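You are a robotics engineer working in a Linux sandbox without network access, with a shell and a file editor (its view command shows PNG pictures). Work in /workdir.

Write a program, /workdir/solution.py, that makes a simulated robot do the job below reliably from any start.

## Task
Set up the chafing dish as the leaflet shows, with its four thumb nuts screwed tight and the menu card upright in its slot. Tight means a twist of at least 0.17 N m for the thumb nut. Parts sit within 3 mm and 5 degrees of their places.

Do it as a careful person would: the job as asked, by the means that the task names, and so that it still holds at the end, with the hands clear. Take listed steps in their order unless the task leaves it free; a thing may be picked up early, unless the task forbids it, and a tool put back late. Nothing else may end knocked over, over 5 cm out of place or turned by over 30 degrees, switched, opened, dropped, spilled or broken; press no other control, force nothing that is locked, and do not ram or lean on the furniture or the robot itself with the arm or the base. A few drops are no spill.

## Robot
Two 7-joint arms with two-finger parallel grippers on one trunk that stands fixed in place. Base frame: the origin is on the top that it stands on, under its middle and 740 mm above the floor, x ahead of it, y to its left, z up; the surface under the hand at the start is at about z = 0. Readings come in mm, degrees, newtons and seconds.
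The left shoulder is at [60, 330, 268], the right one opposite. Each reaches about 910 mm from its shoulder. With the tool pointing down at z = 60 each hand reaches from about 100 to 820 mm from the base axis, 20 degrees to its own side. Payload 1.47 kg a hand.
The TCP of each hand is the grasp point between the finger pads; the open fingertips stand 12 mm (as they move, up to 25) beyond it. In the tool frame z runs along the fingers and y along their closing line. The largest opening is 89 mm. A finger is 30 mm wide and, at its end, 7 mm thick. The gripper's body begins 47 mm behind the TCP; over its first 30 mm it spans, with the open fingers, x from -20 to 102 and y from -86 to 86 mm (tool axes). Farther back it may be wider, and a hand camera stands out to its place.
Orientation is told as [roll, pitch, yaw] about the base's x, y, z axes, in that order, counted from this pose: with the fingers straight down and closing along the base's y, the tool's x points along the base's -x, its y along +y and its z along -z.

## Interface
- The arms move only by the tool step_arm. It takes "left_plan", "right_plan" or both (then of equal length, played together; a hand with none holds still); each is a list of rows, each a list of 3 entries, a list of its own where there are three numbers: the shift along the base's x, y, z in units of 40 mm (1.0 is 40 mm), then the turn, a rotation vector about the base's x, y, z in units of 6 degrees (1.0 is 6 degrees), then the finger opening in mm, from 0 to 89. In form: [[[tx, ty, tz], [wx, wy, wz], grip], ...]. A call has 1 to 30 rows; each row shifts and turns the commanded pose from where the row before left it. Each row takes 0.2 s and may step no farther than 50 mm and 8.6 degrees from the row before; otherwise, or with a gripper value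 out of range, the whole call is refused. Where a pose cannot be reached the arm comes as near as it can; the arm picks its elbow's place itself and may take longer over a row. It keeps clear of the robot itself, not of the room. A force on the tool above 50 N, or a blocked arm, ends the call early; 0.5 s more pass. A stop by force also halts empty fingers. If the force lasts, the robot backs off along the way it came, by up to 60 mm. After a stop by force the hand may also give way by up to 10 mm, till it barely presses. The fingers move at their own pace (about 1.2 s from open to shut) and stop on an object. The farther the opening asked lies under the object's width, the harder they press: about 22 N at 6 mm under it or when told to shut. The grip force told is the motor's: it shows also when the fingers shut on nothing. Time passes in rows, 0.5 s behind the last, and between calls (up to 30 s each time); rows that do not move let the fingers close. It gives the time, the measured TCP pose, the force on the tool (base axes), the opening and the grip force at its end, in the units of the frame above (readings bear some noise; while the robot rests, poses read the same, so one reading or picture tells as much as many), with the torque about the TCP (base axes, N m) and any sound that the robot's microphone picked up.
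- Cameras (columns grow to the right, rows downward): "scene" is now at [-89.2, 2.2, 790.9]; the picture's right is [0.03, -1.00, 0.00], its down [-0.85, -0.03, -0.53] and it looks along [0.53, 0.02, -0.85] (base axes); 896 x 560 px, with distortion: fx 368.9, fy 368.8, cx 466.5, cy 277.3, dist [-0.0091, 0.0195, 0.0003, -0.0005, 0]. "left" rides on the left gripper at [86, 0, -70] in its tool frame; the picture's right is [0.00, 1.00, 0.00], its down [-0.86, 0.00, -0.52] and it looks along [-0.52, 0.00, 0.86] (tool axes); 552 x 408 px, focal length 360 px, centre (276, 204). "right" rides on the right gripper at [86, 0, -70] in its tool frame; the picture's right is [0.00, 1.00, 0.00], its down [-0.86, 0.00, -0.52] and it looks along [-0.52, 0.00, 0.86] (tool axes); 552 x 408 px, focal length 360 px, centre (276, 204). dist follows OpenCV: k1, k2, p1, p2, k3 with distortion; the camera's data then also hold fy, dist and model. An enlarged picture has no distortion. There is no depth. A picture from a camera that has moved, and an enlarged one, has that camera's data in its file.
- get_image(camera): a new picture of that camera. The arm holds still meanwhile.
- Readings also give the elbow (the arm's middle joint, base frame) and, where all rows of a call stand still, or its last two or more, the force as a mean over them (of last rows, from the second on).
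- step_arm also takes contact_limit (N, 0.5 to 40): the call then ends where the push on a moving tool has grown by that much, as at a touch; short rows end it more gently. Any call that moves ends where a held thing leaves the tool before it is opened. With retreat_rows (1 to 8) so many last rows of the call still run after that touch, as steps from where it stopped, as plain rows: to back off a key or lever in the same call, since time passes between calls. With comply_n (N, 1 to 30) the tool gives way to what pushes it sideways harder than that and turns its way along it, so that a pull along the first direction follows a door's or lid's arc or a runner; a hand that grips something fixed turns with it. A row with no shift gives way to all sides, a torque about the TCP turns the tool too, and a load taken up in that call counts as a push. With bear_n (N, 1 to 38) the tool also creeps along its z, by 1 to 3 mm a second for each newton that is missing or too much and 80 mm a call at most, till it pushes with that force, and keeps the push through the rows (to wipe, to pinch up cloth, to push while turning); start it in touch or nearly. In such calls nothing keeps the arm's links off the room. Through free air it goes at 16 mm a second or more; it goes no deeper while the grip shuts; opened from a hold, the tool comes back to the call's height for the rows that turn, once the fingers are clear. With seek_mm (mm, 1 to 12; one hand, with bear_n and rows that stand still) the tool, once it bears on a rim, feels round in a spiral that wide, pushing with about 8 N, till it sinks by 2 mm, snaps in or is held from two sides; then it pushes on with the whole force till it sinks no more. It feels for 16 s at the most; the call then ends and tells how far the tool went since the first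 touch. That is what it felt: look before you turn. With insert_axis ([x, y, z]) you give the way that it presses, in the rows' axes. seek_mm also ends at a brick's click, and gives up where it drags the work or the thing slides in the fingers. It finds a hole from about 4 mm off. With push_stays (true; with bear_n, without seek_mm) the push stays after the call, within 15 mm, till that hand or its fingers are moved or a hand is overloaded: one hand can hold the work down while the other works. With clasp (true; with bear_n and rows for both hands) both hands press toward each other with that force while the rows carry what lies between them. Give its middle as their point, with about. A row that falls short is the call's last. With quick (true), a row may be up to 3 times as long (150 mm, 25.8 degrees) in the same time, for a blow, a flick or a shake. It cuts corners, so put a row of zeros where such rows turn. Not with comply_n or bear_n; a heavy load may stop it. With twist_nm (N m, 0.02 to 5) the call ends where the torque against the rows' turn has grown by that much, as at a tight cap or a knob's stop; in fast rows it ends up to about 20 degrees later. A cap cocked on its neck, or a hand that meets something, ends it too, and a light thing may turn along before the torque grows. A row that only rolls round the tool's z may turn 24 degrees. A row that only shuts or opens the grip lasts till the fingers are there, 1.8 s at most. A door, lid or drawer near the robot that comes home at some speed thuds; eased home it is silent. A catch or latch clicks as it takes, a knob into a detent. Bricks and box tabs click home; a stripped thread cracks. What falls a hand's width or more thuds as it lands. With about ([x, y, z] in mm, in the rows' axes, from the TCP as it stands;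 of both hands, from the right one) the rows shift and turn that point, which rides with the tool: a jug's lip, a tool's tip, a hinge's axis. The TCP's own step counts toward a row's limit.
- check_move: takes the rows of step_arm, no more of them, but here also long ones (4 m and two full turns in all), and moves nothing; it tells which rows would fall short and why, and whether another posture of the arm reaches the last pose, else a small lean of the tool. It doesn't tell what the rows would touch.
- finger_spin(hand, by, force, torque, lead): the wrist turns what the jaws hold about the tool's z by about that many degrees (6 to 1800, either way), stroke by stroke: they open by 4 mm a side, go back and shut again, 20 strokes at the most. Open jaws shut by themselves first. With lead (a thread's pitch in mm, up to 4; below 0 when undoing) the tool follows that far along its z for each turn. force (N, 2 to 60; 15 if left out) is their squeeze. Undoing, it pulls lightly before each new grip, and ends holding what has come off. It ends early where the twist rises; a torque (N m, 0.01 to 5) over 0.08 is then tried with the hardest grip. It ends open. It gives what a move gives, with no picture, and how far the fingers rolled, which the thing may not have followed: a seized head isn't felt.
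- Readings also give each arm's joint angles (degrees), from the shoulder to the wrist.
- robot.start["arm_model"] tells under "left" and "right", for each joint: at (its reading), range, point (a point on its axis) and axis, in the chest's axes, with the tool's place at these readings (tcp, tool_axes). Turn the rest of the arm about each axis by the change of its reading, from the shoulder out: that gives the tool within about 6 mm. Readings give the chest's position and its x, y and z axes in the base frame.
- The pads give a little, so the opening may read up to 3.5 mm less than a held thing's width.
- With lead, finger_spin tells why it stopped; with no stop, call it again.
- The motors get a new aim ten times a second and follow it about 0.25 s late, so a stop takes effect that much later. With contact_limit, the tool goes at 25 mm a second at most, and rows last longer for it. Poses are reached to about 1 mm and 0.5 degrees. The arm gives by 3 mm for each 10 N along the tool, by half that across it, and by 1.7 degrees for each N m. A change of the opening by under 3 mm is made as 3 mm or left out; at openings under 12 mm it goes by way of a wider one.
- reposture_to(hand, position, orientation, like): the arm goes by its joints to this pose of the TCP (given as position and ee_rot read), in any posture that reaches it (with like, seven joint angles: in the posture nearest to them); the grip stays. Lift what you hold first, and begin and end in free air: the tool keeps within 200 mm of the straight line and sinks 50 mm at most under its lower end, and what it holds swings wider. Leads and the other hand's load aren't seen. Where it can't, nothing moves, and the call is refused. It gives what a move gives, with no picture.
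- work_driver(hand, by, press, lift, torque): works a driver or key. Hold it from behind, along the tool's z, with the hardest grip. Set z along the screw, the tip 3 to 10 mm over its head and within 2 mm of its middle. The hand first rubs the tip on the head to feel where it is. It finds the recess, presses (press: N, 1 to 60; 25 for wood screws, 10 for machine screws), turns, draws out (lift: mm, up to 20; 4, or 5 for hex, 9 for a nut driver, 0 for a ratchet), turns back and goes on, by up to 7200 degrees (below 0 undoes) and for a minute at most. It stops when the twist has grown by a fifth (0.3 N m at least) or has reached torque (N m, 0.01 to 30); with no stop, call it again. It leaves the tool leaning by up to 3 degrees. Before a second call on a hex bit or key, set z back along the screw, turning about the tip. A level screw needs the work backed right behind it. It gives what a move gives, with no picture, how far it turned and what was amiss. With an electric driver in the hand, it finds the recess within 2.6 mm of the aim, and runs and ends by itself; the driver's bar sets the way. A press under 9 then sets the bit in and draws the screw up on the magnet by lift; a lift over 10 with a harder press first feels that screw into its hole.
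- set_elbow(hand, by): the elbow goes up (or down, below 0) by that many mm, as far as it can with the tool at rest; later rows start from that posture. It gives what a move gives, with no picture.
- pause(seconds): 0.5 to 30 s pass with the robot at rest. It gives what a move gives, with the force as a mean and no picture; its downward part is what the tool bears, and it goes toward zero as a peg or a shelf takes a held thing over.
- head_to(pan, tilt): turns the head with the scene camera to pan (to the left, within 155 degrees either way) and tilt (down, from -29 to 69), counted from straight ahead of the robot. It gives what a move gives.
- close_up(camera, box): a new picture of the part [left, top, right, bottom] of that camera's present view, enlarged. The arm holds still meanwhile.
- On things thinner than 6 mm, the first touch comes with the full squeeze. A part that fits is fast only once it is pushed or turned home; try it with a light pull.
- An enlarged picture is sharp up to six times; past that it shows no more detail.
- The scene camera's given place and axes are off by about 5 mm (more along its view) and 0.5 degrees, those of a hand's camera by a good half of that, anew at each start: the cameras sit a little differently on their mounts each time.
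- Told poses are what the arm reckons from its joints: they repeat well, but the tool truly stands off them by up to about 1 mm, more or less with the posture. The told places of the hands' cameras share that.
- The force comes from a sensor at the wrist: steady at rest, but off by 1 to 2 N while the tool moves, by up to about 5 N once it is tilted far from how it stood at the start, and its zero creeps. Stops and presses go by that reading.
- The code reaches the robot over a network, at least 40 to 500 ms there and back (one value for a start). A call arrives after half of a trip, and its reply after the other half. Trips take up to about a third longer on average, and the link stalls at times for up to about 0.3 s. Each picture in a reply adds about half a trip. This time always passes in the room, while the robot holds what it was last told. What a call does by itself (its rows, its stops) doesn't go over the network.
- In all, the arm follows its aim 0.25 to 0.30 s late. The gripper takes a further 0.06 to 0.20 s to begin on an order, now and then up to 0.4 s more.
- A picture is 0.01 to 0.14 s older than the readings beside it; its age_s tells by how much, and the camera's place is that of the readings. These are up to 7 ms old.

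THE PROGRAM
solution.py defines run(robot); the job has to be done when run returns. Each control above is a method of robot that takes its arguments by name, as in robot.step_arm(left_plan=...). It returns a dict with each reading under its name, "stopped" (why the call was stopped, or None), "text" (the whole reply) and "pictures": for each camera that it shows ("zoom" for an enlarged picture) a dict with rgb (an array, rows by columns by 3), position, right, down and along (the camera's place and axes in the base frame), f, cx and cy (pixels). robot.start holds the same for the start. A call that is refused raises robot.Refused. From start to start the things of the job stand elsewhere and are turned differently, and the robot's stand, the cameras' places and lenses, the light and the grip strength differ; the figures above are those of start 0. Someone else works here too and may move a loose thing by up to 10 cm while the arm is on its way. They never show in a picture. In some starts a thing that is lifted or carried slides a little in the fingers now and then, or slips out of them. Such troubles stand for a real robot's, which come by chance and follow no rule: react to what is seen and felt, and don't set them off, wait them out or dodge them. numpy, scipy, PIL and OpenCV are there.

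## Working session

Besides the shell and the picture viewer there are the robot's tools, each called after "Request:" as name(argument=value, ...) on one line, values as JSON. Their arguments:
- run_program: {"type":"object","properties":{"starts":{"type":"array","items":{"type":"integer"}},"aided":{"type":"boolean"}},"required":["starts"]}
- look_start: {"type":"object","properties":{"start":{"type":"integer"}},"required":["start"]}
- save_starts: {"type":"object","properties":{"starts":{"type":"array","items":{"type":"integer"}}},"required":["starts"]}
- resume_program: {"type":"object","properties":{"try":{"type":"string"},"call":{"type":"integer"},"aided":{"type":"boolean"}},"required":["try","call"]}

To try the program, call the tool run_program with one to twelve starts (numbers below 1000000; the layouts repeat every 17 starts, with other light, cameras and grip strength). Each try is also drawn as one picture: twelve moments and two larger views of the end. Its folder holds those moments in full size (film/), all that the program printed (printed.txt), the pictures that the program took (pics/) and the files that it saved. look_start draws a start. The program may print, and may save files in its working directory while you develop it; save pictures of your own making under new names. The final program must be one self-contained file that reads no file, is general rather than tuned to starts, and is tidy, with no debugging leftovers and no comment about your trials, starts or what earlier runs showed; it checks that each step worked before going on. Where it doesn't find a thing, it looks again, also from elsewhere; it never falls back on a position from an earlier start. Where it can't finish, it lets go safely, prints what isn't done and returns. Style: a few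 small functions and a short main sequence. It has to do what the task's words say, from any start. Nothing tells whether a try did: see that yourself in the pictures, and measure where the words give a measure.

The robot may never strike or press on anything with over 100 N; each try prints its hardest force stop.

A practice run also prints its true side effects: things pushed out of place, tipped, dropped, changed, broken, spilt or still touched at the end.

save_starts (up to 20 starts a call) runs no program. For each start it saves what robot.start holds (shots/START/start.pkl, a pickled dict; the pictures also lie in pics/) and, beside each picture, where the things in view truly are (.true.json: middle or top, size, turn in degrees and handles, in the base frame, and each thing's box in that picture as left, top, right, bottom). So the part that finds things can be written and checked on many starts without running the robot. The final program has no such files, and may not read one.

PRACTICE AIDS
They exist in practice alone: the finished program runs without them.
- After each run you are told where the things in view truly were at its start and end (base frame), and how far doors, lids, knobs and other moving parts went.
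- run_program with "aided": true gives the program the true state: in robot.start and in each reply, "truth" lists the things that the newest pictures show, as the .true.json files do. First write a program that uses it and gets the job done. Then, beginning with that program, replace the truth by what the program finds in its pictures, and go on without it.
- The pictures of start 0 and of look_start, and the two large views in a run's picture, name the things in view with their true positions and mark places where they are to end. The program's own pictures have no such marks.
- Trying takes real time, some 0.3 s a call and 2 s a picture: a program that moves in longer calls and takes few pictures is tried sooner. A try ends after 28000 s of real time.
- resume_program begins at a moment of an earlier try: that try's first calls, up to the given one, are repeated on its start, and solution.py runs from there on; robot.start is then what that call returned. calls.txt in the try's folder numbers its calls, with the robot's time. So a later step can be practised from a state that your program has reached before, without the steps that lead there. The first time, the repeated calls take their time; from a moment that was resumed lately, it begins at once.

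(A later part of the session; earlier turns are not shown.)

View /workdir/v/a.png

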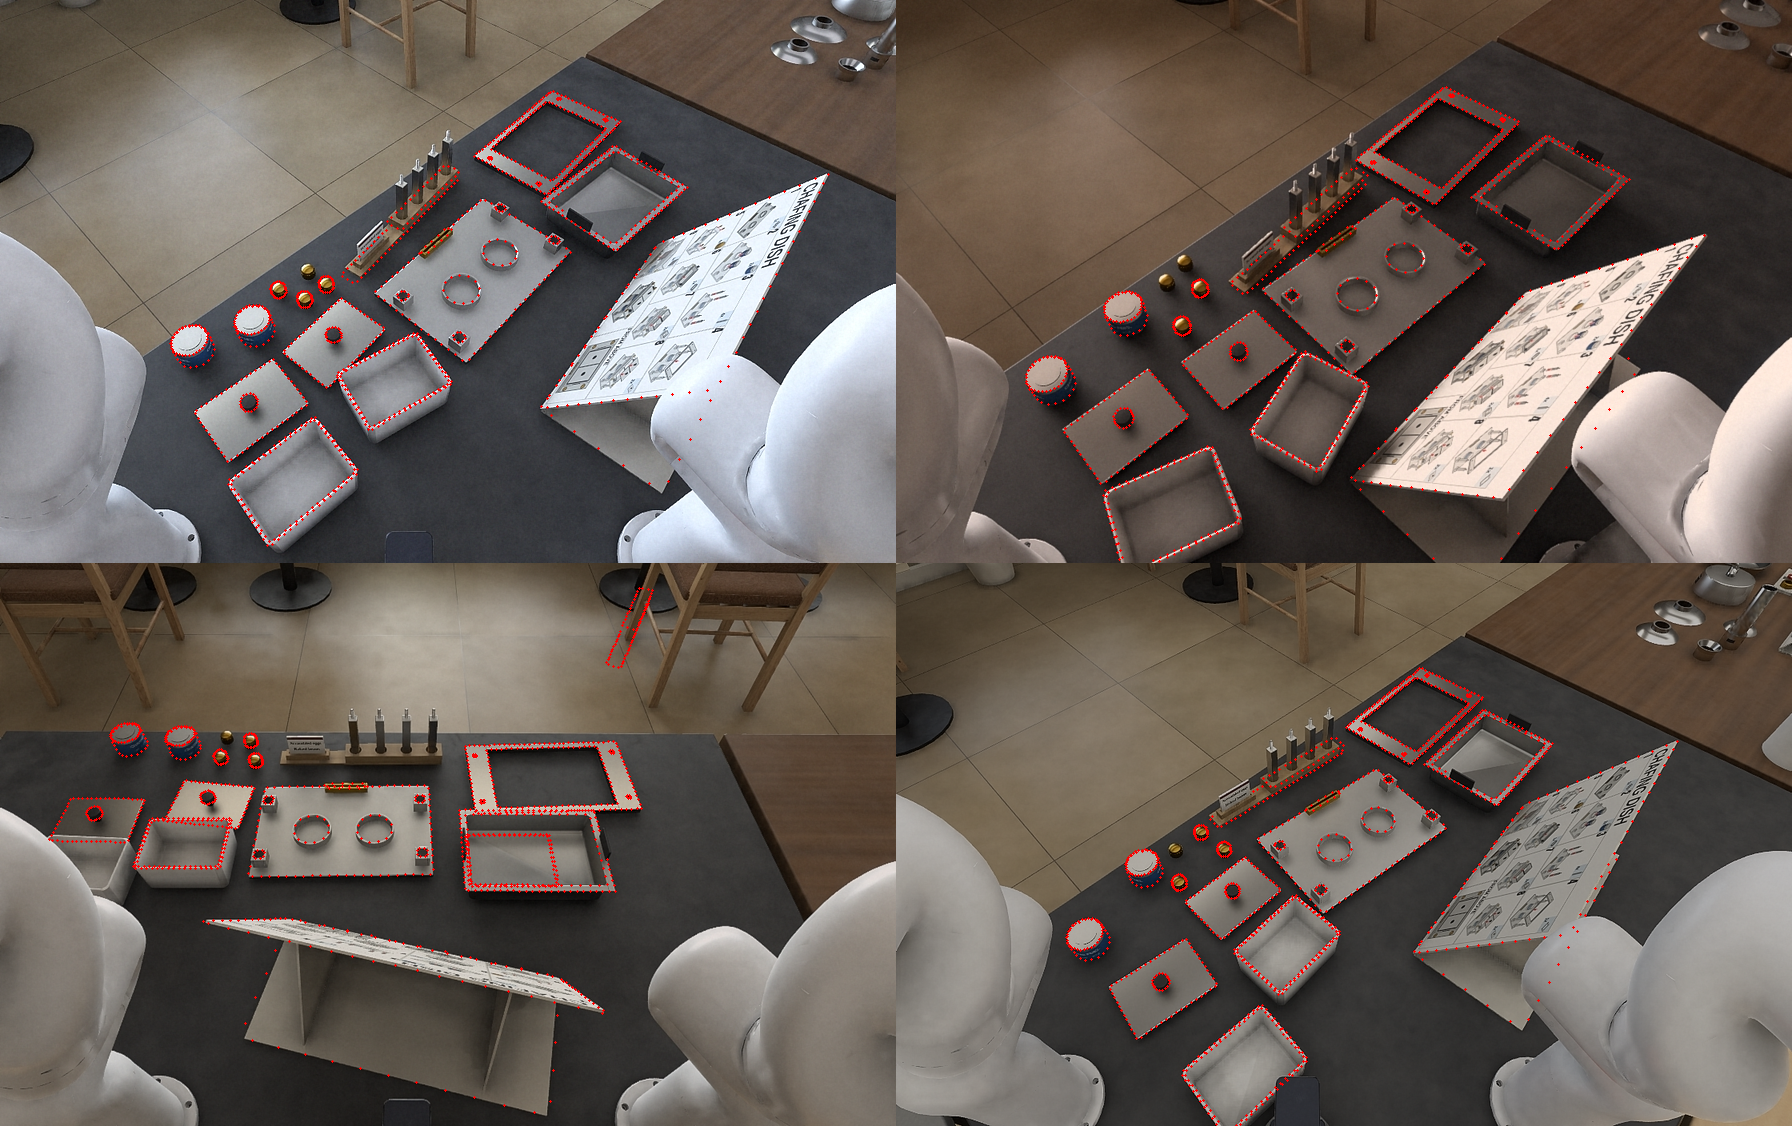

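```bash
cd /workdir && ls && cat build.sh && wc -l src/*.py core.py && cat src/a_geometry.py src/b_parts.py
```

```text
__pycache__
build.sh
cal0.pkl
core.py
dv.py
grid.py
kin.py
meas.py
meas2.py
mont.py
pics
prog.py
runs
shots
solution.py
src
start0
tv.py
v
cd /workdir; cat src/[a-z]_*.py > prog.py
   70 src/a_geometry.py
  141 src/b_parts.py
  170 src/c_vision.py
   62 core.py
  443 total
"""Sets up the chafing dish in the leaflet's order.

Parts are found by fitting their edges in the pictures, carried along paths that are checked against
a model of the table, set down by touch and then looked at again. Units: mm, degrees, newtons.
"""
from dataclasses import dataclass, field
from itertools import product

import cv2
import numpy as np
from scipy.ndimage import gaussian_filter1d
from scipy.spatial.transform import Rotation


class Trouble(Exception):
    """A step didn't work out."""


# ---------------------------------------------------------------- poses

EYE = np.eye(4)
DOWN = np.diag([-1.0, 1, -1, 1])
CORNERS = list(product((-1, 1), (-1, 1)))
inv, norm = np.linalg.inv, np.linalg.norm


def pose(x=0, y=0, z=0, yaw=0, pitch=0, roll=0):
    T = np.eye(4)
    T[:3, :3] = Rotation.from_euler("xyz", [roll, pitch, yaw], degrees=True).as_matrix()
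    T[:3, 3] = x, y, z
    return T


def from_axes(x, y, z, origin):
    T = np.eye(4)
    T[:3] = np.transpose([x, y, z, origin])
    return T


def from_twist(twist):
    return from_axes(*cv2.Rodrigues(np.radians(twist[3:]))[0].T, twist[:3])


def apply(T, points):
    return np.asarray(points) @ T[:3, :3].T + T[:3, 3]


def shifted(T, x=0, y=0, z=0):
    T = T.copy()
    T[:3, 3] += x, y, z
    return T


def turn_between(A, B):
    """The rotation vector, in base axes, that turns pose A into pose B."""
    return np.degrees(cv2.Rodrigues(B[:3, :3] @ A[:3, :3].T)[0].ravel())


def distance(A, B):
    return norm(A[:3, 3] - B[:3, 3])


def heading(vector):
    return np.degrees(np.arctan2(vector[1], vector[0]))


def lean(T):
    return np.degrees(np.arccos(np.clip(T[2, 2], -1, 1)))


# ---------------------------------------------------------------- the kit

GREY, YELLOW = 0, 1


def edge_rows(points, tangents, sign, channel):
    """Edge samples; sign tells whether the inside is higher (1) or lower (-1) in the channel, or either (0)."""
    tangents = tangents / norm(tangents, axis=1)[:, None]
    return np.c_[points, tangents, np.full(len(points), sign), np.full(len(points), channel)]


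def outline(corners, count, sign, channel=GREY):
    """Samples spread evenly round a polygon that runs anticlockwise as the camera sees it."""
    sides = np.roll(corners, -1, 0) - corners
    lengths = norm(sides, axis=1)
    along = (np.arange(count) + 0.5) / count * lengths.sum()
    i = np.searchsorted(lengths.cumsum(), along)
    part = 1 - (lengths.cumsum()[i] - along) / lengths[i]
    return edge_rows(corners[i] + part[:, None] * sides[i], sides[i], sign, channel)


def oblong(width, depth, z, x=0, y=0):
    return np.array([[x + a * width / 2, y + b * depth / 2, z] for a, b in ((-1, -1), (1, -1), (1, 1), (-1, 1))])


def circle(radius, z, x=0, y=0):
    a = np.radians(np.arange(0, 360, 10))
    return np.c_[x + radius * np.cos(a), y + radius * np.sin(a), np.full(len(a), z)]


def block(width, depth, foot, top, x=0, y=0, frame=EYE):
    return frame @ pose(x, y, (foot + top) / 2), np.array([width, depth, top - foot]) / 2


def walls(width, depth, thick, foot, top, x=0, y=0):
    return ([block(thick, depth, foot, top, x + s * (width - thick) / 2, y) for s in (-1, 1)]
            + [block(width, thick, foot, top, x, y + s * (depth - thick) / 2) for s in (-1, 1)])


@dataclass(frozen=True)
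class Hold:
    """Where the fingers may take a part: a spot, the lowest level they reach and the way they close."""
    x: float
    y: float
    low: float
    yaw: float
    width: float
    cost: float = 0


@dataclass(eq=False)
class Kind:
    name: str
    size: float
    period: int                                     # it looks the same after this turn; 0 if round
    edges: list
    solids: list
    hulls: list = field(default_factory=list)       # convex bodies seen by their silhouettes
    holds: list = field(default_factory=list)
    rests: list = field(default_factory=lambda: [EYE])


def all_round(low, width, step=15):
    return [Hold(0, 0, low, yaw, width) for yaw in range(0, 360, step)]


def both_ways(x, y, low, yaw, width, cost=0):
    return [Hold(s * x, s * y, low, yaw + flip, width, cost) for s in (-1, 1) for flip in (0, 180)]


SOCKETS = [(137 * a, 60 * b) for a, b in CORNERS]
BOARD = pose(roll=60) @ pose(y=151.5)

TRAY = Kind(
    "burner tray", 310, 360,
    edges=[outline(oblong(310, 202, 12, y=-11), 72, 1), outline(oblong(80, 12.8, 24, y=-102), 10, 1, YELLOW)]
    + [outline(oblong(16.6, 16.6, 34, x, y), 8, -1) for x, y in SOCKETS]
    + [outline(circle(30.5, 24, x), 12, -1) for x in (-55, 55)],
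    solids=[block(310, 202, 0, 12, y=-11)] + walls(80, 12.8, 4, 12, 24, y=-102)
    + [wall for x, y in SOCKETS for wall in walls(24.6, 24.6, 4, 12, 34, x, y)])
CAN = Kind(
    "fuel can", 58, 0,
    edges=[outline(circle(28, 40), 32, 1)],
    hulls=[(np.r_[circle(29, 4), circle(29, 36)], 24, -1, YELLOW)],
    solids=[block(54, 54, 0, 42)],
    holds=all_round(17, 58))
LEG = Kind(
    "leg", 60, 90,
    edges=[outline(oblong(15.6, 15.6, 100), 20, 1)],
    hulls=[(np.r_[oblong(16, 16, 0), oblong(16, 16, 100)], 40, 0, GREY),
           (np.r_[circle(3, 104), circle(3, 120), circle(2, 121)], 12, 0, GREY)],
    solids=[block(16, 16, 0, 100), block(6, 6, 100, 121)],
    holds=all_round(79, 16, 90))
FRAME = Kind(
    "pan frame", 306, 180,
    edges=[outline(oblong(306, 178, 12), 96, 1), outline(oblong(223, 153, 12), 72, -1)]
    + [outline(circle(3.9, 12, x, y), 8, -1) for x, y in SOCKETS],
    solids=[block(41.5, 178, 0, 12, x=s * 132.25) for s in (-1, 1)]
    + [block(223, 12.5, 0, 12, y=s * 82.75) for s in (-1, 1)],
    holds=[hold for y in (-30, -15, 0, 15, 30) for hold in both_ways(132.25, y, 1.2, 90, 41.5, abs(y) / 3)])
NUT = Kind(
    "thumb nut", 25, 0,
    edges=[],
    hulls=[(np.r_[circle(12.3, 0), circle(12.3, 12.5), circle(10.5, 17), circle(3, 20)], 32, 1, YELLOW)],
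    solids=[block(23, 23, 0, 20)],
    holds=all_round(2.5, 25))
PAN = Kind(
    "water pan", 236, 180,
    edges=[outline(oblong(236, 166, 46), 80, 1), outline(oblong(215, 145, 46), 48, 0)],
    solids=walls(220, 150, 3, 0, 43) + walls(236, 166, 11, 43, 46) + [block(220, 150, 0, 3)]
    + [block(4, 50, 46, 70, x=s * 116) for s in (-1, 1)],
    holds=both_ways(116, 0, 48, 90, 4))
DISH = Kind(
    "food dish", 138, 180,
    edges=[outline(oblong(101.5, 137.5, 63.5), 56, 1), outline(oblong(95, 131, 63.5), 56, -1)],
    solids=walls(102, 138, 3.5, 0, 64) + [block(102, 138, 0, 3)],
    holds=both_ways(49, 0, 46, 90, 4) + both_ways(0, 67, 46, 0, 4, 8))
LID = Kind(
    "dish lid", 138, 180,
    edges=[outline(oblong(100, 138, 8), 56, 1)],
    hulls=[(np.r_[circle(12, 20), circle(12, 30)], 20, -1, GREY)],
    solids=[block(100, 138, 5, 8), block(22, 22, 8, 31)],
    holds=all_round(13, 24))
CARD = Kind(
    "menu card", 70, 180,
    edges=[outline(oblong(69, 4, 55), 24, 1)],
    hulls=[(np.r_[oblong(70, 4, 13), oblong(70, 4, 55)], 32, 1, GREY)],
    solids=[block(70, 4, 0, 55)],
    holds=[Hold(0, 0, 46, yaw, 4) for yaw in (0, 180)])
RACK = Kind(
    "rack", 340, 360,
    edges=[outline(oblong(335, 34, 5, x=-17.5), 64, 1, YELLOW), outline(oblong(200, 34, 25, x=-85), 32, 0, YELLOW)],
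    solids=[block(335, 34, 0, 5, x=-17.5), block(200, 34, 5, 25, x=-85), block(88, 16, 5, 18, x=95)])
EASEL = Kind(
    "leaflet", 426, 360,
    edges=[outline(apply(BOARD, oblong(426, 303, 0)), 64, 0), outline(oblong(426, 193, 3, y=96.5), 32, 1)],
    solids=[block(426, 303, -3, 0, frame=BOARD), block(426, 193, 0, 3, y=96.5)])

KIT = {TRAY: 1, RACK: 1, PAN: 1, FRAME: 1, DISH: 2, LID: 2, CAN: 2, NUT: 4}
```

```bash
cd /workdir && cat src/c_vision.py core.py tv.py
```

```text
# ---------------------------------------------------------------- seeing

ON_TABLE = np.array([30, 30, 0.01, 0.01, 0.01, 15])
ANY_WAY = np.array([15, 15, 15, 10, 10, 10])
FIXED = np.full(6, 1e-4)


def blocked(points, eye, solids):
    """Which points are hidden from the eye by these boxes."""
    if not solids:
        return np.zeros(len(points), bool)
    frames, half = np.array([s[0] for s in solids]), np.array([s[1] for s in solids])[:, None] - 0.6
    start = (points[None] - frames[:, None, :3, 3]) @ frames[:, :3, :3]
    ray = (eye - points)[None] @ frames[:, :3, :3] + 1e-9
    a, b = (-half - start) / ray, (half - start) / ray
    enter, leave = np.minimum(a, b).max(2), np.maximum(a, b).min(2)
    return ((enter < leave) & (leave > 0.01) & (enter < 1)).any(0)


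class Picture:
    """An undistorted picture, as a grey and a yellowness channel, with its camera."""

    def __init__(self, data, mount=EYE, fingers=()):
        self.told = from_axes(data["right"], data["down"], data["along"], data["position"])
        self.pose = self.told @ mount
        self.f, self.centre = data["f"], np.array([data["cx"], data["cy"]])
        self.fingers = list(fingers)
        rgb = data["rgb"].astype("f")
        smooth = cv2.GaussianBlur(rgb, (0, 0), 1)
        warm, blue = smooth[..., :2].mean(2), smooth[..., 2]
        self.channels = np.array([rgb.mean(2), (warm - blue) / (warm + blue + 12)])
        self.size = np.array(rgb.shape[1::-1])

    def project(self, points):
        local = (points - self.pose[:3, 3]) @ self.pose[:3, :3]
        return local[..., :2] / np.maximum(local[..., 2:], 1) * self.f + self.centre

    def scale(self, points):
        """Pixels to the mm at these points."""
        return self.f / np.maximum((points - self.pose[:3, 3]) @ self.pose[:3, 2], 1)

    def inside(self, pixels, rim=4):
        return ((pixels > rim) & (pixels < self.size - rim)).all(-1)

    def edges(self, kind, T, solids=()):
        """The part's unhidden edge samples: points, pixels, inward normals in the picture, signs, channels."""
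        eye, own = self.pose[:3, 3], [(T @ frame, half) for frame, half in kind.solids]
        rows = [e[~blocked(apply(T, e[:, :3]), eye, own)] for e in [np.vstack(kind.edges or [np.zeros((0, 8))])]]
        for corners, count, sign, channel in kind.hulls:
            order = cv2.convexHull(self.project(apply(T, corners)).astype("f"), clockwise=True, returnPoints=False)
            rows.append(outline(corners[order.ravel()], count, sign, channel))
        rows = np.vstack(rows)
        rows = rows[~blocked(apply(T, rows[:, :3]), eye, self.fingers + list(solids))]
        points = apply(T, rows[:, :3])
        pixels = self.project(points)
        along = self.project(points + rows[:, 3:6] @ T[:3, :3].T) - pixels
        normals = along[:, ::-1] * [1, -1] / (norm(along, axis=1)[:, None] + 1e-9)
        return points, pixels, normals, rows[:, 6], rows[:, 7].astype(int)

    def match(self, kind, T, reach, solids):
        """For each edge sample in view: how far (mm) along its normal the picture shows an edge, if at all."""
        sample = self.edges(kind, T, solids)
        points, pixels, normals, signs, channels = [a[self.inside(sample[1])] for a in sample]
        if not len(points):
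            return points, normals, np.zeros(0), np.zeros(0, bool)
        scale = self.scale(points)
        span = np.clip(reach * scale, 2, 45)[:, None]
        steps = np.arange(-int(span.max() + 3), int(span.max() + 3) + 0.1, 0.5)
        sideways = normals[:, ::-1] * [-1, 1]
        profile = np.zeros((len(points), len(steps)))
        for aside, channel in product((-3, -1.5, 0, 1.5, 3), set(channels)):
            grid = (pixels + aside * sideways - 0.5)[:, None] + steps[:, None] * normals[:, None]
            values = cv2.remap(self.channels[channel], grid.astype("f"), None, cv2.INTER_LINEAR,
                               borderMode=cv2.BORDER_REPLICATE)
            profile += values * (channels == channel)[:, None] / 5
        slope = 2 * gaussian_filter1d(profile, 1.6, axis=1, order=1)
        slope = np.where(signs[:, None] == 0, abs(slope), slope * signs[:, None])
        strength = slope / np.where(channels[:, None] == GREY, 0.03 * (profile + 25), 0.008)
        peak = (slope >= np.roll(slope, 1, 1)) & (slope >= np.roll(slope, -1, 1)) & (abs(steps) <= span)
        merit = peak * (strength > 1) * np.sqrt(np.maximum(slope, 0)) * np.exp(-(steps / span) ** 2)
        i, k = np.arange(len(points)), merit.argmax(1).clip(1, len(steps) - 2)
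        before, at, after = slope[i, k - 1], slope[i, k], slope[i, k + 1]
        offset = steps[k] + 0.25 * (before - after) / np.minimum(before - 2 * at + after, -1e-9)
        return points, normals, offset / scale, merit[i, k] > 0

    def direction_maps(self, slack):
        """Edge strength within `slack` pixels, for each channel: 16 directions, then 16 of either sign."""
        maps = []
        for image, floor in ((np.log(self.channels[GREY] + 15), 0.035), (self.channels[YELLOW], 0.02)):
            gy, gx = np.gradient(cv2.GaussianBlur(image, (0, 0), max(0.8, slack / 3)))
            size = np.hypot(gx, gy) + 1e-9
            weight = size ** 2 / (size ** 2 + (floor / max(1, slack / 3)) ** 2)
            kernel = np.ones((2 * round(slack) + 1,) * 2, "u1")
            signed = []
            for a in np.arange(16) * np.pi / 8:
                facing = ((gx * float(np.cos(a)) + gy * float(np.sin(a))) / size - 0.7).clip(0) / 0.3
                near = cv2.dilate((255 * facing * weight).astype("u1"), kernel)
                signed.append(cv2.blur(near, kernel.shape))
            maps += signed + [np.maximum(signed[k], signed[k - 8]) for k in range(16)]
        maps = np.array(maps)
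        maps[:, [0, -1]] = maps[:, :, [0, -1]] = 60
        return maps


@dataclass
class Fit:
    pose: np.ndarray
    quality: float
    count: int
    mount: np.ndarray


def fit(kind, T, pictures, spread=ON_TABLE, axes=None, solids=(), reach=6, mount_spread=FIXED):
    """Moves pose T, by about `spread` along and about `axes`, till the part's edges lie on the pictures' edges."""
    axes = pose(*T[:3, 3]) if axes is None else axes
    local, mount = inv(axes) @ T, inv(pictures[0].told) @ pictures[0].pose
    prior, x = 1 / np.r_[spread, mount_spread] ** 2, np.zeros(12)
    for span in np.geomspace(reach, 1, 7):
        rows, misses, hits = [], [], []
        for picture in pictures:
            points, normals, offset, found = picture.match(kind, T, span, solids)
            hits.append(found & (abs(offset) < np.maximum(0.7, 1.1 / picture.scale(points))))
            seen = apply(inv(picture.pose), points)
            pull = np.c_[normals, -(normals * seen[:, :2]).sum(1) / seen[:, 2]]
            push = pull @ picture.pose[:3, :3].T @ axes[:3, :3]
            arm = apply(inv(axes), points) - x[:3]
            rows.append(np.c_[push, np.radians(np.cross(arm, push)), -pull, -np.radians(np.cross(seen, pull))][found])
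            misses.append(offset[found])
        J, miss, step = np.vstack(rows), np.concatenate(misses), np.zeros(12)
        for softness in (1, 0.5, 0.3, 0.3):
            weight = 2 / (1 + ((miss - J @ step) / (softness * span)) ** 2) ** 2
            step = np.linalg.solve(J.T * weight @ J + np.diag(prior), J.T @ (weight * miss) - prior * x)
        x += step
        T = axes @ from_twist(x[:6]) @ local
        if mount_spread is not FIXED:
            for picture in pictures:
                picture.pose = picture.told @ mount @ from_twist(x[6:])
    hits = np.concatenate(hits)
    return Fit(T, hits.sum() / (len(hits) + 3), len(hits), mount @ from_twist(x[6:]))


def search(kind, picture, area, rest=EYE, count=4, yaws=None):
    """The likeliest poses of a part that rests on the table within area = (x0, x1, y0, y1)."""
    step = np.clip(kind.size / 25, 2, 12)
    middle = np.array([np.mean(area[:2]), np.mean(area[2:]), 0])
    maps = picture.direction_maps(np.clip(0.6 * step * picture.scale(middle), 1, 9))
    period = kind.period if lean(rest) < 1 else 360
    if yaws is None:
        yaws = np.arange(0, period or 1, np.degrees(2.2 * step / kind.size))
    tile = np.arange(-15, 16) * step
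    shifts = np.array(list(product(tile, tile, [0])), "f")
    centres = [np.arange(low + tile[-1], high + tile[-1], 31 * step) for low, high in (area[:2], area[2:])]
    found = []
    for x, y in product(*centres):
        if not picture.inside(picture.project(apply(pose(x, y), tile[-1] * oblong(2, 2, 0))), -60).any():
            continue
        for yaw in yaws:
            T = pose(x, y, 0, yaw) @ rest
            points, _, normals, signs, channels = [a[::1 + (kind.size > 100)] for a in picture.edges(kind, T)]
            way = np.round(np.arctan2(normals[:, 1], normals[:, 0]) * 8 / np.pi + 8 * (signs < 0)).astype(int) % 16
            pixels = picture.project(points + shifts[:, None]).astype(int).clip(0, picture.size - 1)
            score = maps[32 * channels + 16 * (signs == 0) + way, pixels[..., 1], pixels[..., 0]].sum(1)
            found += [(score[i] / (len(points) + 3), shifted(T, *shifts[i])) for i in np.argsort(score)[:-40:-3]]
    best = []
    for _, T in sorted(found, key=lambda item: -item[0])[:3000]:
        if len(best) < count and all(distance(T, other) > 0.25 * kind.size for other in best):
            best.append(T)
    return best


import numpy as np, cv2, pickle, time
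from scipy.spatial.transform import Rotation as Rot
LINKS = np.array([[0, 0, 0], [0, 0, 293], [52.5, 0, 0], [-77.5, 0, 342.5], [0, 0, 0], [-76, 0, 97], [0, 0, 150]])
LIMITS = np.array([[-175, 175], [-116, 118], [-175, 175], [-3, 181], [-175, 175], [-95, 178], [-175, 175]])
DOWN = np.diag([-1., 1, -1, 1])
def pose(x=0, y=0, z=0, yaw=0, pitch=0, roll=0):
    T = np.eye(4)
    T[:3, :3] = Rot.from_euler('xyz', [roll, pitch, yaw], degrees=True).as_matrix()
    T[:3, 3] = x, y, z
    return T
def frames(hand, q):
    side = 1 if hand == 'right' else -1
    T = np.eye(4); T[:3, 3] = 60, -330 * side, 268
    out = []
    for i, a in enumerate(np.radians(q)):
        c, s = np.cos(a), np.sin(a)
        step = np.eye(4)
        step[:3, :3] = [[c, 0, s], [0, 1, 0], [-s, 0, c]] if i % 2 else [[c, -s * side, 0], [s * side, c, 0], [0, 0, 1]]
        T = T @ step
        out.append(T)
        T = T.copy(); T[:3, 3] += T[:3, :3] @ LINKS[i]
    return np.array(out + [T @ np.diag([-1., -1, 1, 1])])
def ik(hand, T, j3=0):
    side = 1 if hand == 'right' else -1
    d = T[:3, 3] - 247*T[:3,2] - [60, -330 * side, 0]
    az = np.degrees(np.arctan2(d[1], d[0])); yaw = np.degrees(np.arctan2(-T[0, 1], T[1, 1]))
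    q = np.array([side * az - j3*.8, 10, j3, 100, 0, 70, side * (180 - (yaw - az) % 360)], float)
    free = [0, 1, 3, 4, 5, 6]
    for _ in range(40):
        F = frames(hand, q)
        err = np.r_[T[:3, 3] - F[7, :3, 3], 200 * cv2.Rodrigues(T[:3, :3] @ F[7, :3, :3].T)[0].ravel()]
        if abs(err).max() < .05:
            q[6]=(q[6]+180)%360-180
            return q
        axes = np.array([F[i, :3, 1] if i % 2 else side * F[i, :3, 2] for i in free])
        J = np.vstack([np.cross(axes, F[7, :3, 3] - F[free, :3, 3]).T, 200 * axes.T])
        dq = np.degrees(np.linalg.solve(J.T @ J + 4 * np.eye(6), J.T @ err))
        q[free] += dq * min(1, 25 / abs(dq).max())
def euler(T): return Rot.from_matrix((T@DOWN)[:3,:3]).as_euler('xyz',degrees=True)
def tool(st,h): return pose(*st[h+'_position'],*st[h+'_ee_rot'][::-1])@DOWN
def hop(robot,h,T,j3=0):
    q=ik(h,T,j3); t=time.time()
    if q is None: print('no ik',h,T[:3,3]); return
    try: r=robot.reposture_to(hand=h,position=T[:3,3].tolist(),orientation=euler(T).tolist(),like=q.tolist())
    except robot.Refused as e: print('refused',e); return
    print(h,T[:3,3].round(1),euler(T).round(1),q.round(0),'->',r['time'],r[h+'_position'],r[h+'_ee_rot'],r[h+'_joint angles'],r['stopped'],round(time.time()-t,1))
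    return r
CAM=np.eye(4); CAM[:3,:4]=np.array([[0,1,0],[-.8563,0,-.5165],[-.5165,0,.8563],[86,0,-70]]).T
def view(p,dist,yaw,lean=0):
    """tool pose whose camera looks at p from dist, lean=0 straight down"""
    R=pose(yaw=yaw,pitch=31.1-lean)@DOWN@CAM
    R[:3,3]=np.array(p)-dist*R[:3,2]
    return R@np.linalg.inv(CAM)
def snap(robot,h,r,name,P=None,half=50):
    if P is None: p=robot.get_image(camera=h)['pictures'][h]
    else:
        C=tool(r,h)@CAM; x,y,z=(np.array(P)-C[:3,3])@C[:3,:3]
        u,v=276+360*x/z,204+360*y/z; hh=min(max(360*half/z,34),204); w=hh*552/408
        u=np.clip(u,w,552-w); v=np.clip(v,hh,408-hh)
        p=robot.close_up(camera=h,box=[float(u-w),float(v-hh),float(u+w),float(v+hh)])['pictures']['zoom']
    p=dict(p); p['state']={k:v for k,v in r.items() if k not in('pictures','text')}
    pickle.dump(p,open(name+'.pkl','wb'))
import sys,time,pickle,json
from prog import *
def draw(im,pic,kind,T,col=(0,0,255),solids=(),s=1):
    for u,v in pic.edges(kind,T,solids)[1]*s:
        if abs(u)<5000 and abs(v)<5000: cv2.circle(im,(int(u),int(v)),1,col,-1)
def truth(i):
    d={}
    for c in ['scene','left','right']:
        for t in json.load(open(f'/workdir/shots/{i%17}/pics/000_{c}.true.json'))['things']: d[(t['name'],tuple(t['centre']))]=t
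    return list(d.values())
if __name__=='__main__':
  ims=[]
  for i in map(int,sys.argv[1:]):
    d=pickle.load(open(f'runs/008_start{i}/scene.pkl','rb'))[3]; pic=Picture(d); im=d['rgb'][:,:,::-1].copy(); tr=truth(i)
    for kind,n in {**KIT,EASEL:1}.items():
        t=time.time(); c=search(kind,pic,(50,1000,-550,650),count=n+3); t=time.time()-t
        F=[fit(kind,T,[pic],np.array([30,30,4,.5,.5,15]),reach=10) for T in c]; out=[]
        for f in F:
            ctr=apply(f.pose,[0,-11,0] if kind is TRAY else [0,0,0]); e=min([norm(ctr[:2]-a['centre'][:2]) for a in tr if a['name']==kind.name] or [-1])
            out.append(f'{f.quality:.2f}/{e:.0f}')
        for f in sorted(F,key=lambda f:-f.quality)[:n]: draw(im,pic,kind,f.pose)
        print(i,kind.name,f'{t:.1f}s',*out)
    ims.append(im)
  cv2.imwrite('v/a.png',np.vstack([np.hstack(ims[k:k+2]) for k in range(0,len(ims),2)]))
```

View /workdir/start0/pics/000_scene.png

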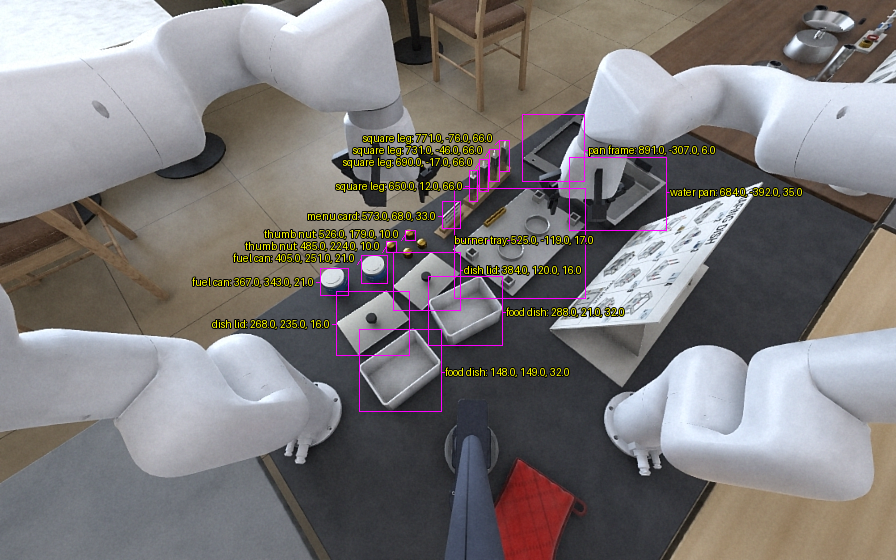

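```bash
cd /workdir && ls runs runs/00[1-5]*/ runs/00[1-5]*/pics | head -80; cat grid.py; cat dv.py; python grid.py v/a.png 3 runs/006_start0/r0.pkl runs/006_start0/r6.pkl runs/006_start0/r12.pkl runs/006_start0/l11.pkl runs/006_start0/r2.pkl runs/006_start0/r9.pkl
```

```text
runs:
002_start1
003_start0
004_start0
005_start14
005_start15
005_start19
005_start2
005_start31
005_start32
006_start0
007_start0
008_start0
008_start1
008_start14
008_start15
008_start2
008_start3
008_start5
008_start9

runs/002_start1/:
pics

runs/002_start1/pics:
000_left.json
000_left.png
000_right.json
000_right.png
000_scene.json
000_scene.png

runs/003_start0/:
calls.txt
film
film.png
pics
printed.txt
solution.py

runs/003_start0/pics:
000_left.json
000_left.png
000_right.json
000_right.png
000_scene.json
000_scene.png
005_right.json
005_right.png
006_zoom.json
006_zoom.png
007_zoom.json
007_zoom.png
008_zoom.json
008_zoom.png
009_zoom.json
009_zoom.png
010_zoom.json
010_zoom.png
011_scene.json
011_scene.png
012_zoom.json
012_zoom.png
013_zoom.json
013_zoom.png

runs/004_start0/:
calls.txt
can0.pkl
card0.pkl
card1.pkl
dish0.pkl
film
film.png
frame0.pkl
frame1.pkl
frame2.pkl
legs0.pkl
legs1.pkl
legs2.pkl
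import sys,cv2,numpy as np,pickle
def load(f):
    return pickle.load(open(f,'rb'))['rgb'][:,:,::-1] if f.endswith('.pkl') else cv2.imread(f)
out,n=sys.argv[1],int(sys.argv[2]); g=[load(f) for f in sys.argv[3:]]
h,w=g[0].shape[:2]
g=[cv2.putText(cv2.resize(np.ascontiguousarray(a),(w,h)),f.split('/')[-1][:-4],(4,16),0,.55,(0,0,255),1) for a,f in zip(g,sys.argv[3:])]
while len(g)%n: g.append(np.zeros_like(g[0]))
cv2.imwrite(out,np.vstack([np.hstack(g[i:i+n]) for i in range(0,len(g),n)]))
import numpy as np, cv2, pickle, json
def loadpic(f):
    if f.endswith('.pkl'): return pickle.load(open(f,'rb'))
    d=json.load(open(f[:-4]+'.json')); d={k:(np.array(v) if isinstance(v,list) else v) for k,v in d.items()}
    d['rgb']=cv2.imread(f)[:,:,::-1].copy(); return d
def proj(p,P):
    d=np.asarray(P,float)-p['position']; x,y,z=d@p['right'],d@p['down'],d@p['along']; x=x/z;y=y/z
    if 'dist' in p:
        k1,k2,p1,p2,k3=p['dist']; r=x*x+y*y; s=1+k1*r+k2*r*r+k3*r**3
        x,y=x*s+2*p1*x*y+p2*(r+2*x*x),y*s+p1*(r+2*y*y)+2*p2*x*y
    return np.stack([p['cx']+p['f']*x,p['cy']+p.get('fy',p['f'])*y],-1)
def ray(p,u,v):
    if 'dist' in p:
        K=np.array([[p['f'],0,p['cx']],[0,p['fy'],p['cy']],[0,0,1]]); x,y=cv2.undistortPoints(np.array([[[u,v]]],float),K,p['dist'])[0,0]
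    else: x,y=(u-p['cx'])/p['f'],(v-p['cy'])/p['f']
    d=x*p['right']+y*p['down']+p['along']; return d/np.linalg.norm(d)
def hit(p,u,v,z):
    d=ray(p,u,v); return p['position']+d*(z-p['position'][2])/d[2]
def tri(obs):
    A=np.zeros((3,3));b=np.zeros(3)
    for p,u,v in obs:
        d=ray(p,u,v);M=np.eye(3)-np.outer(d,d);A+=M;b+=M@p['position']
    return np.linalg.solve(A,b)
def rect(p,c,yaw,z,ex,ey,s,grid=10):
    a=np.radians(yaw); xs=np.arange(-ex*s,ex*s+1)/s; ys=-np.arange(-ey*s,ey*s+1)/s
    X,Y=np.meshgrid(xs,ys); P=np.stack([c[0]+X*np.cos(a)-Y*np.sin(a),c[1]+X*np.sin(a)+Y*np.cos(a),0*X+z],-1)
    uv=(proj(p,P)-.5).astype('f'); im=cv2.remap(p['rgb'],uv[...,0],uv[...,1],cv2.INTER_CUBIC)[:,:,::-1].copy()
    if grid:
      for x in range(-(ex//grid)*grid,ex+1,grid):
        for y in range(-(ey//grid)*grid,ey+1,grid):
            cv2.circle(im,(int((x+ex)*s),int((ey-y)*s)),2 if x%50==0 and y%50==0 else 0,(0,0,255),-1)
    return im
```

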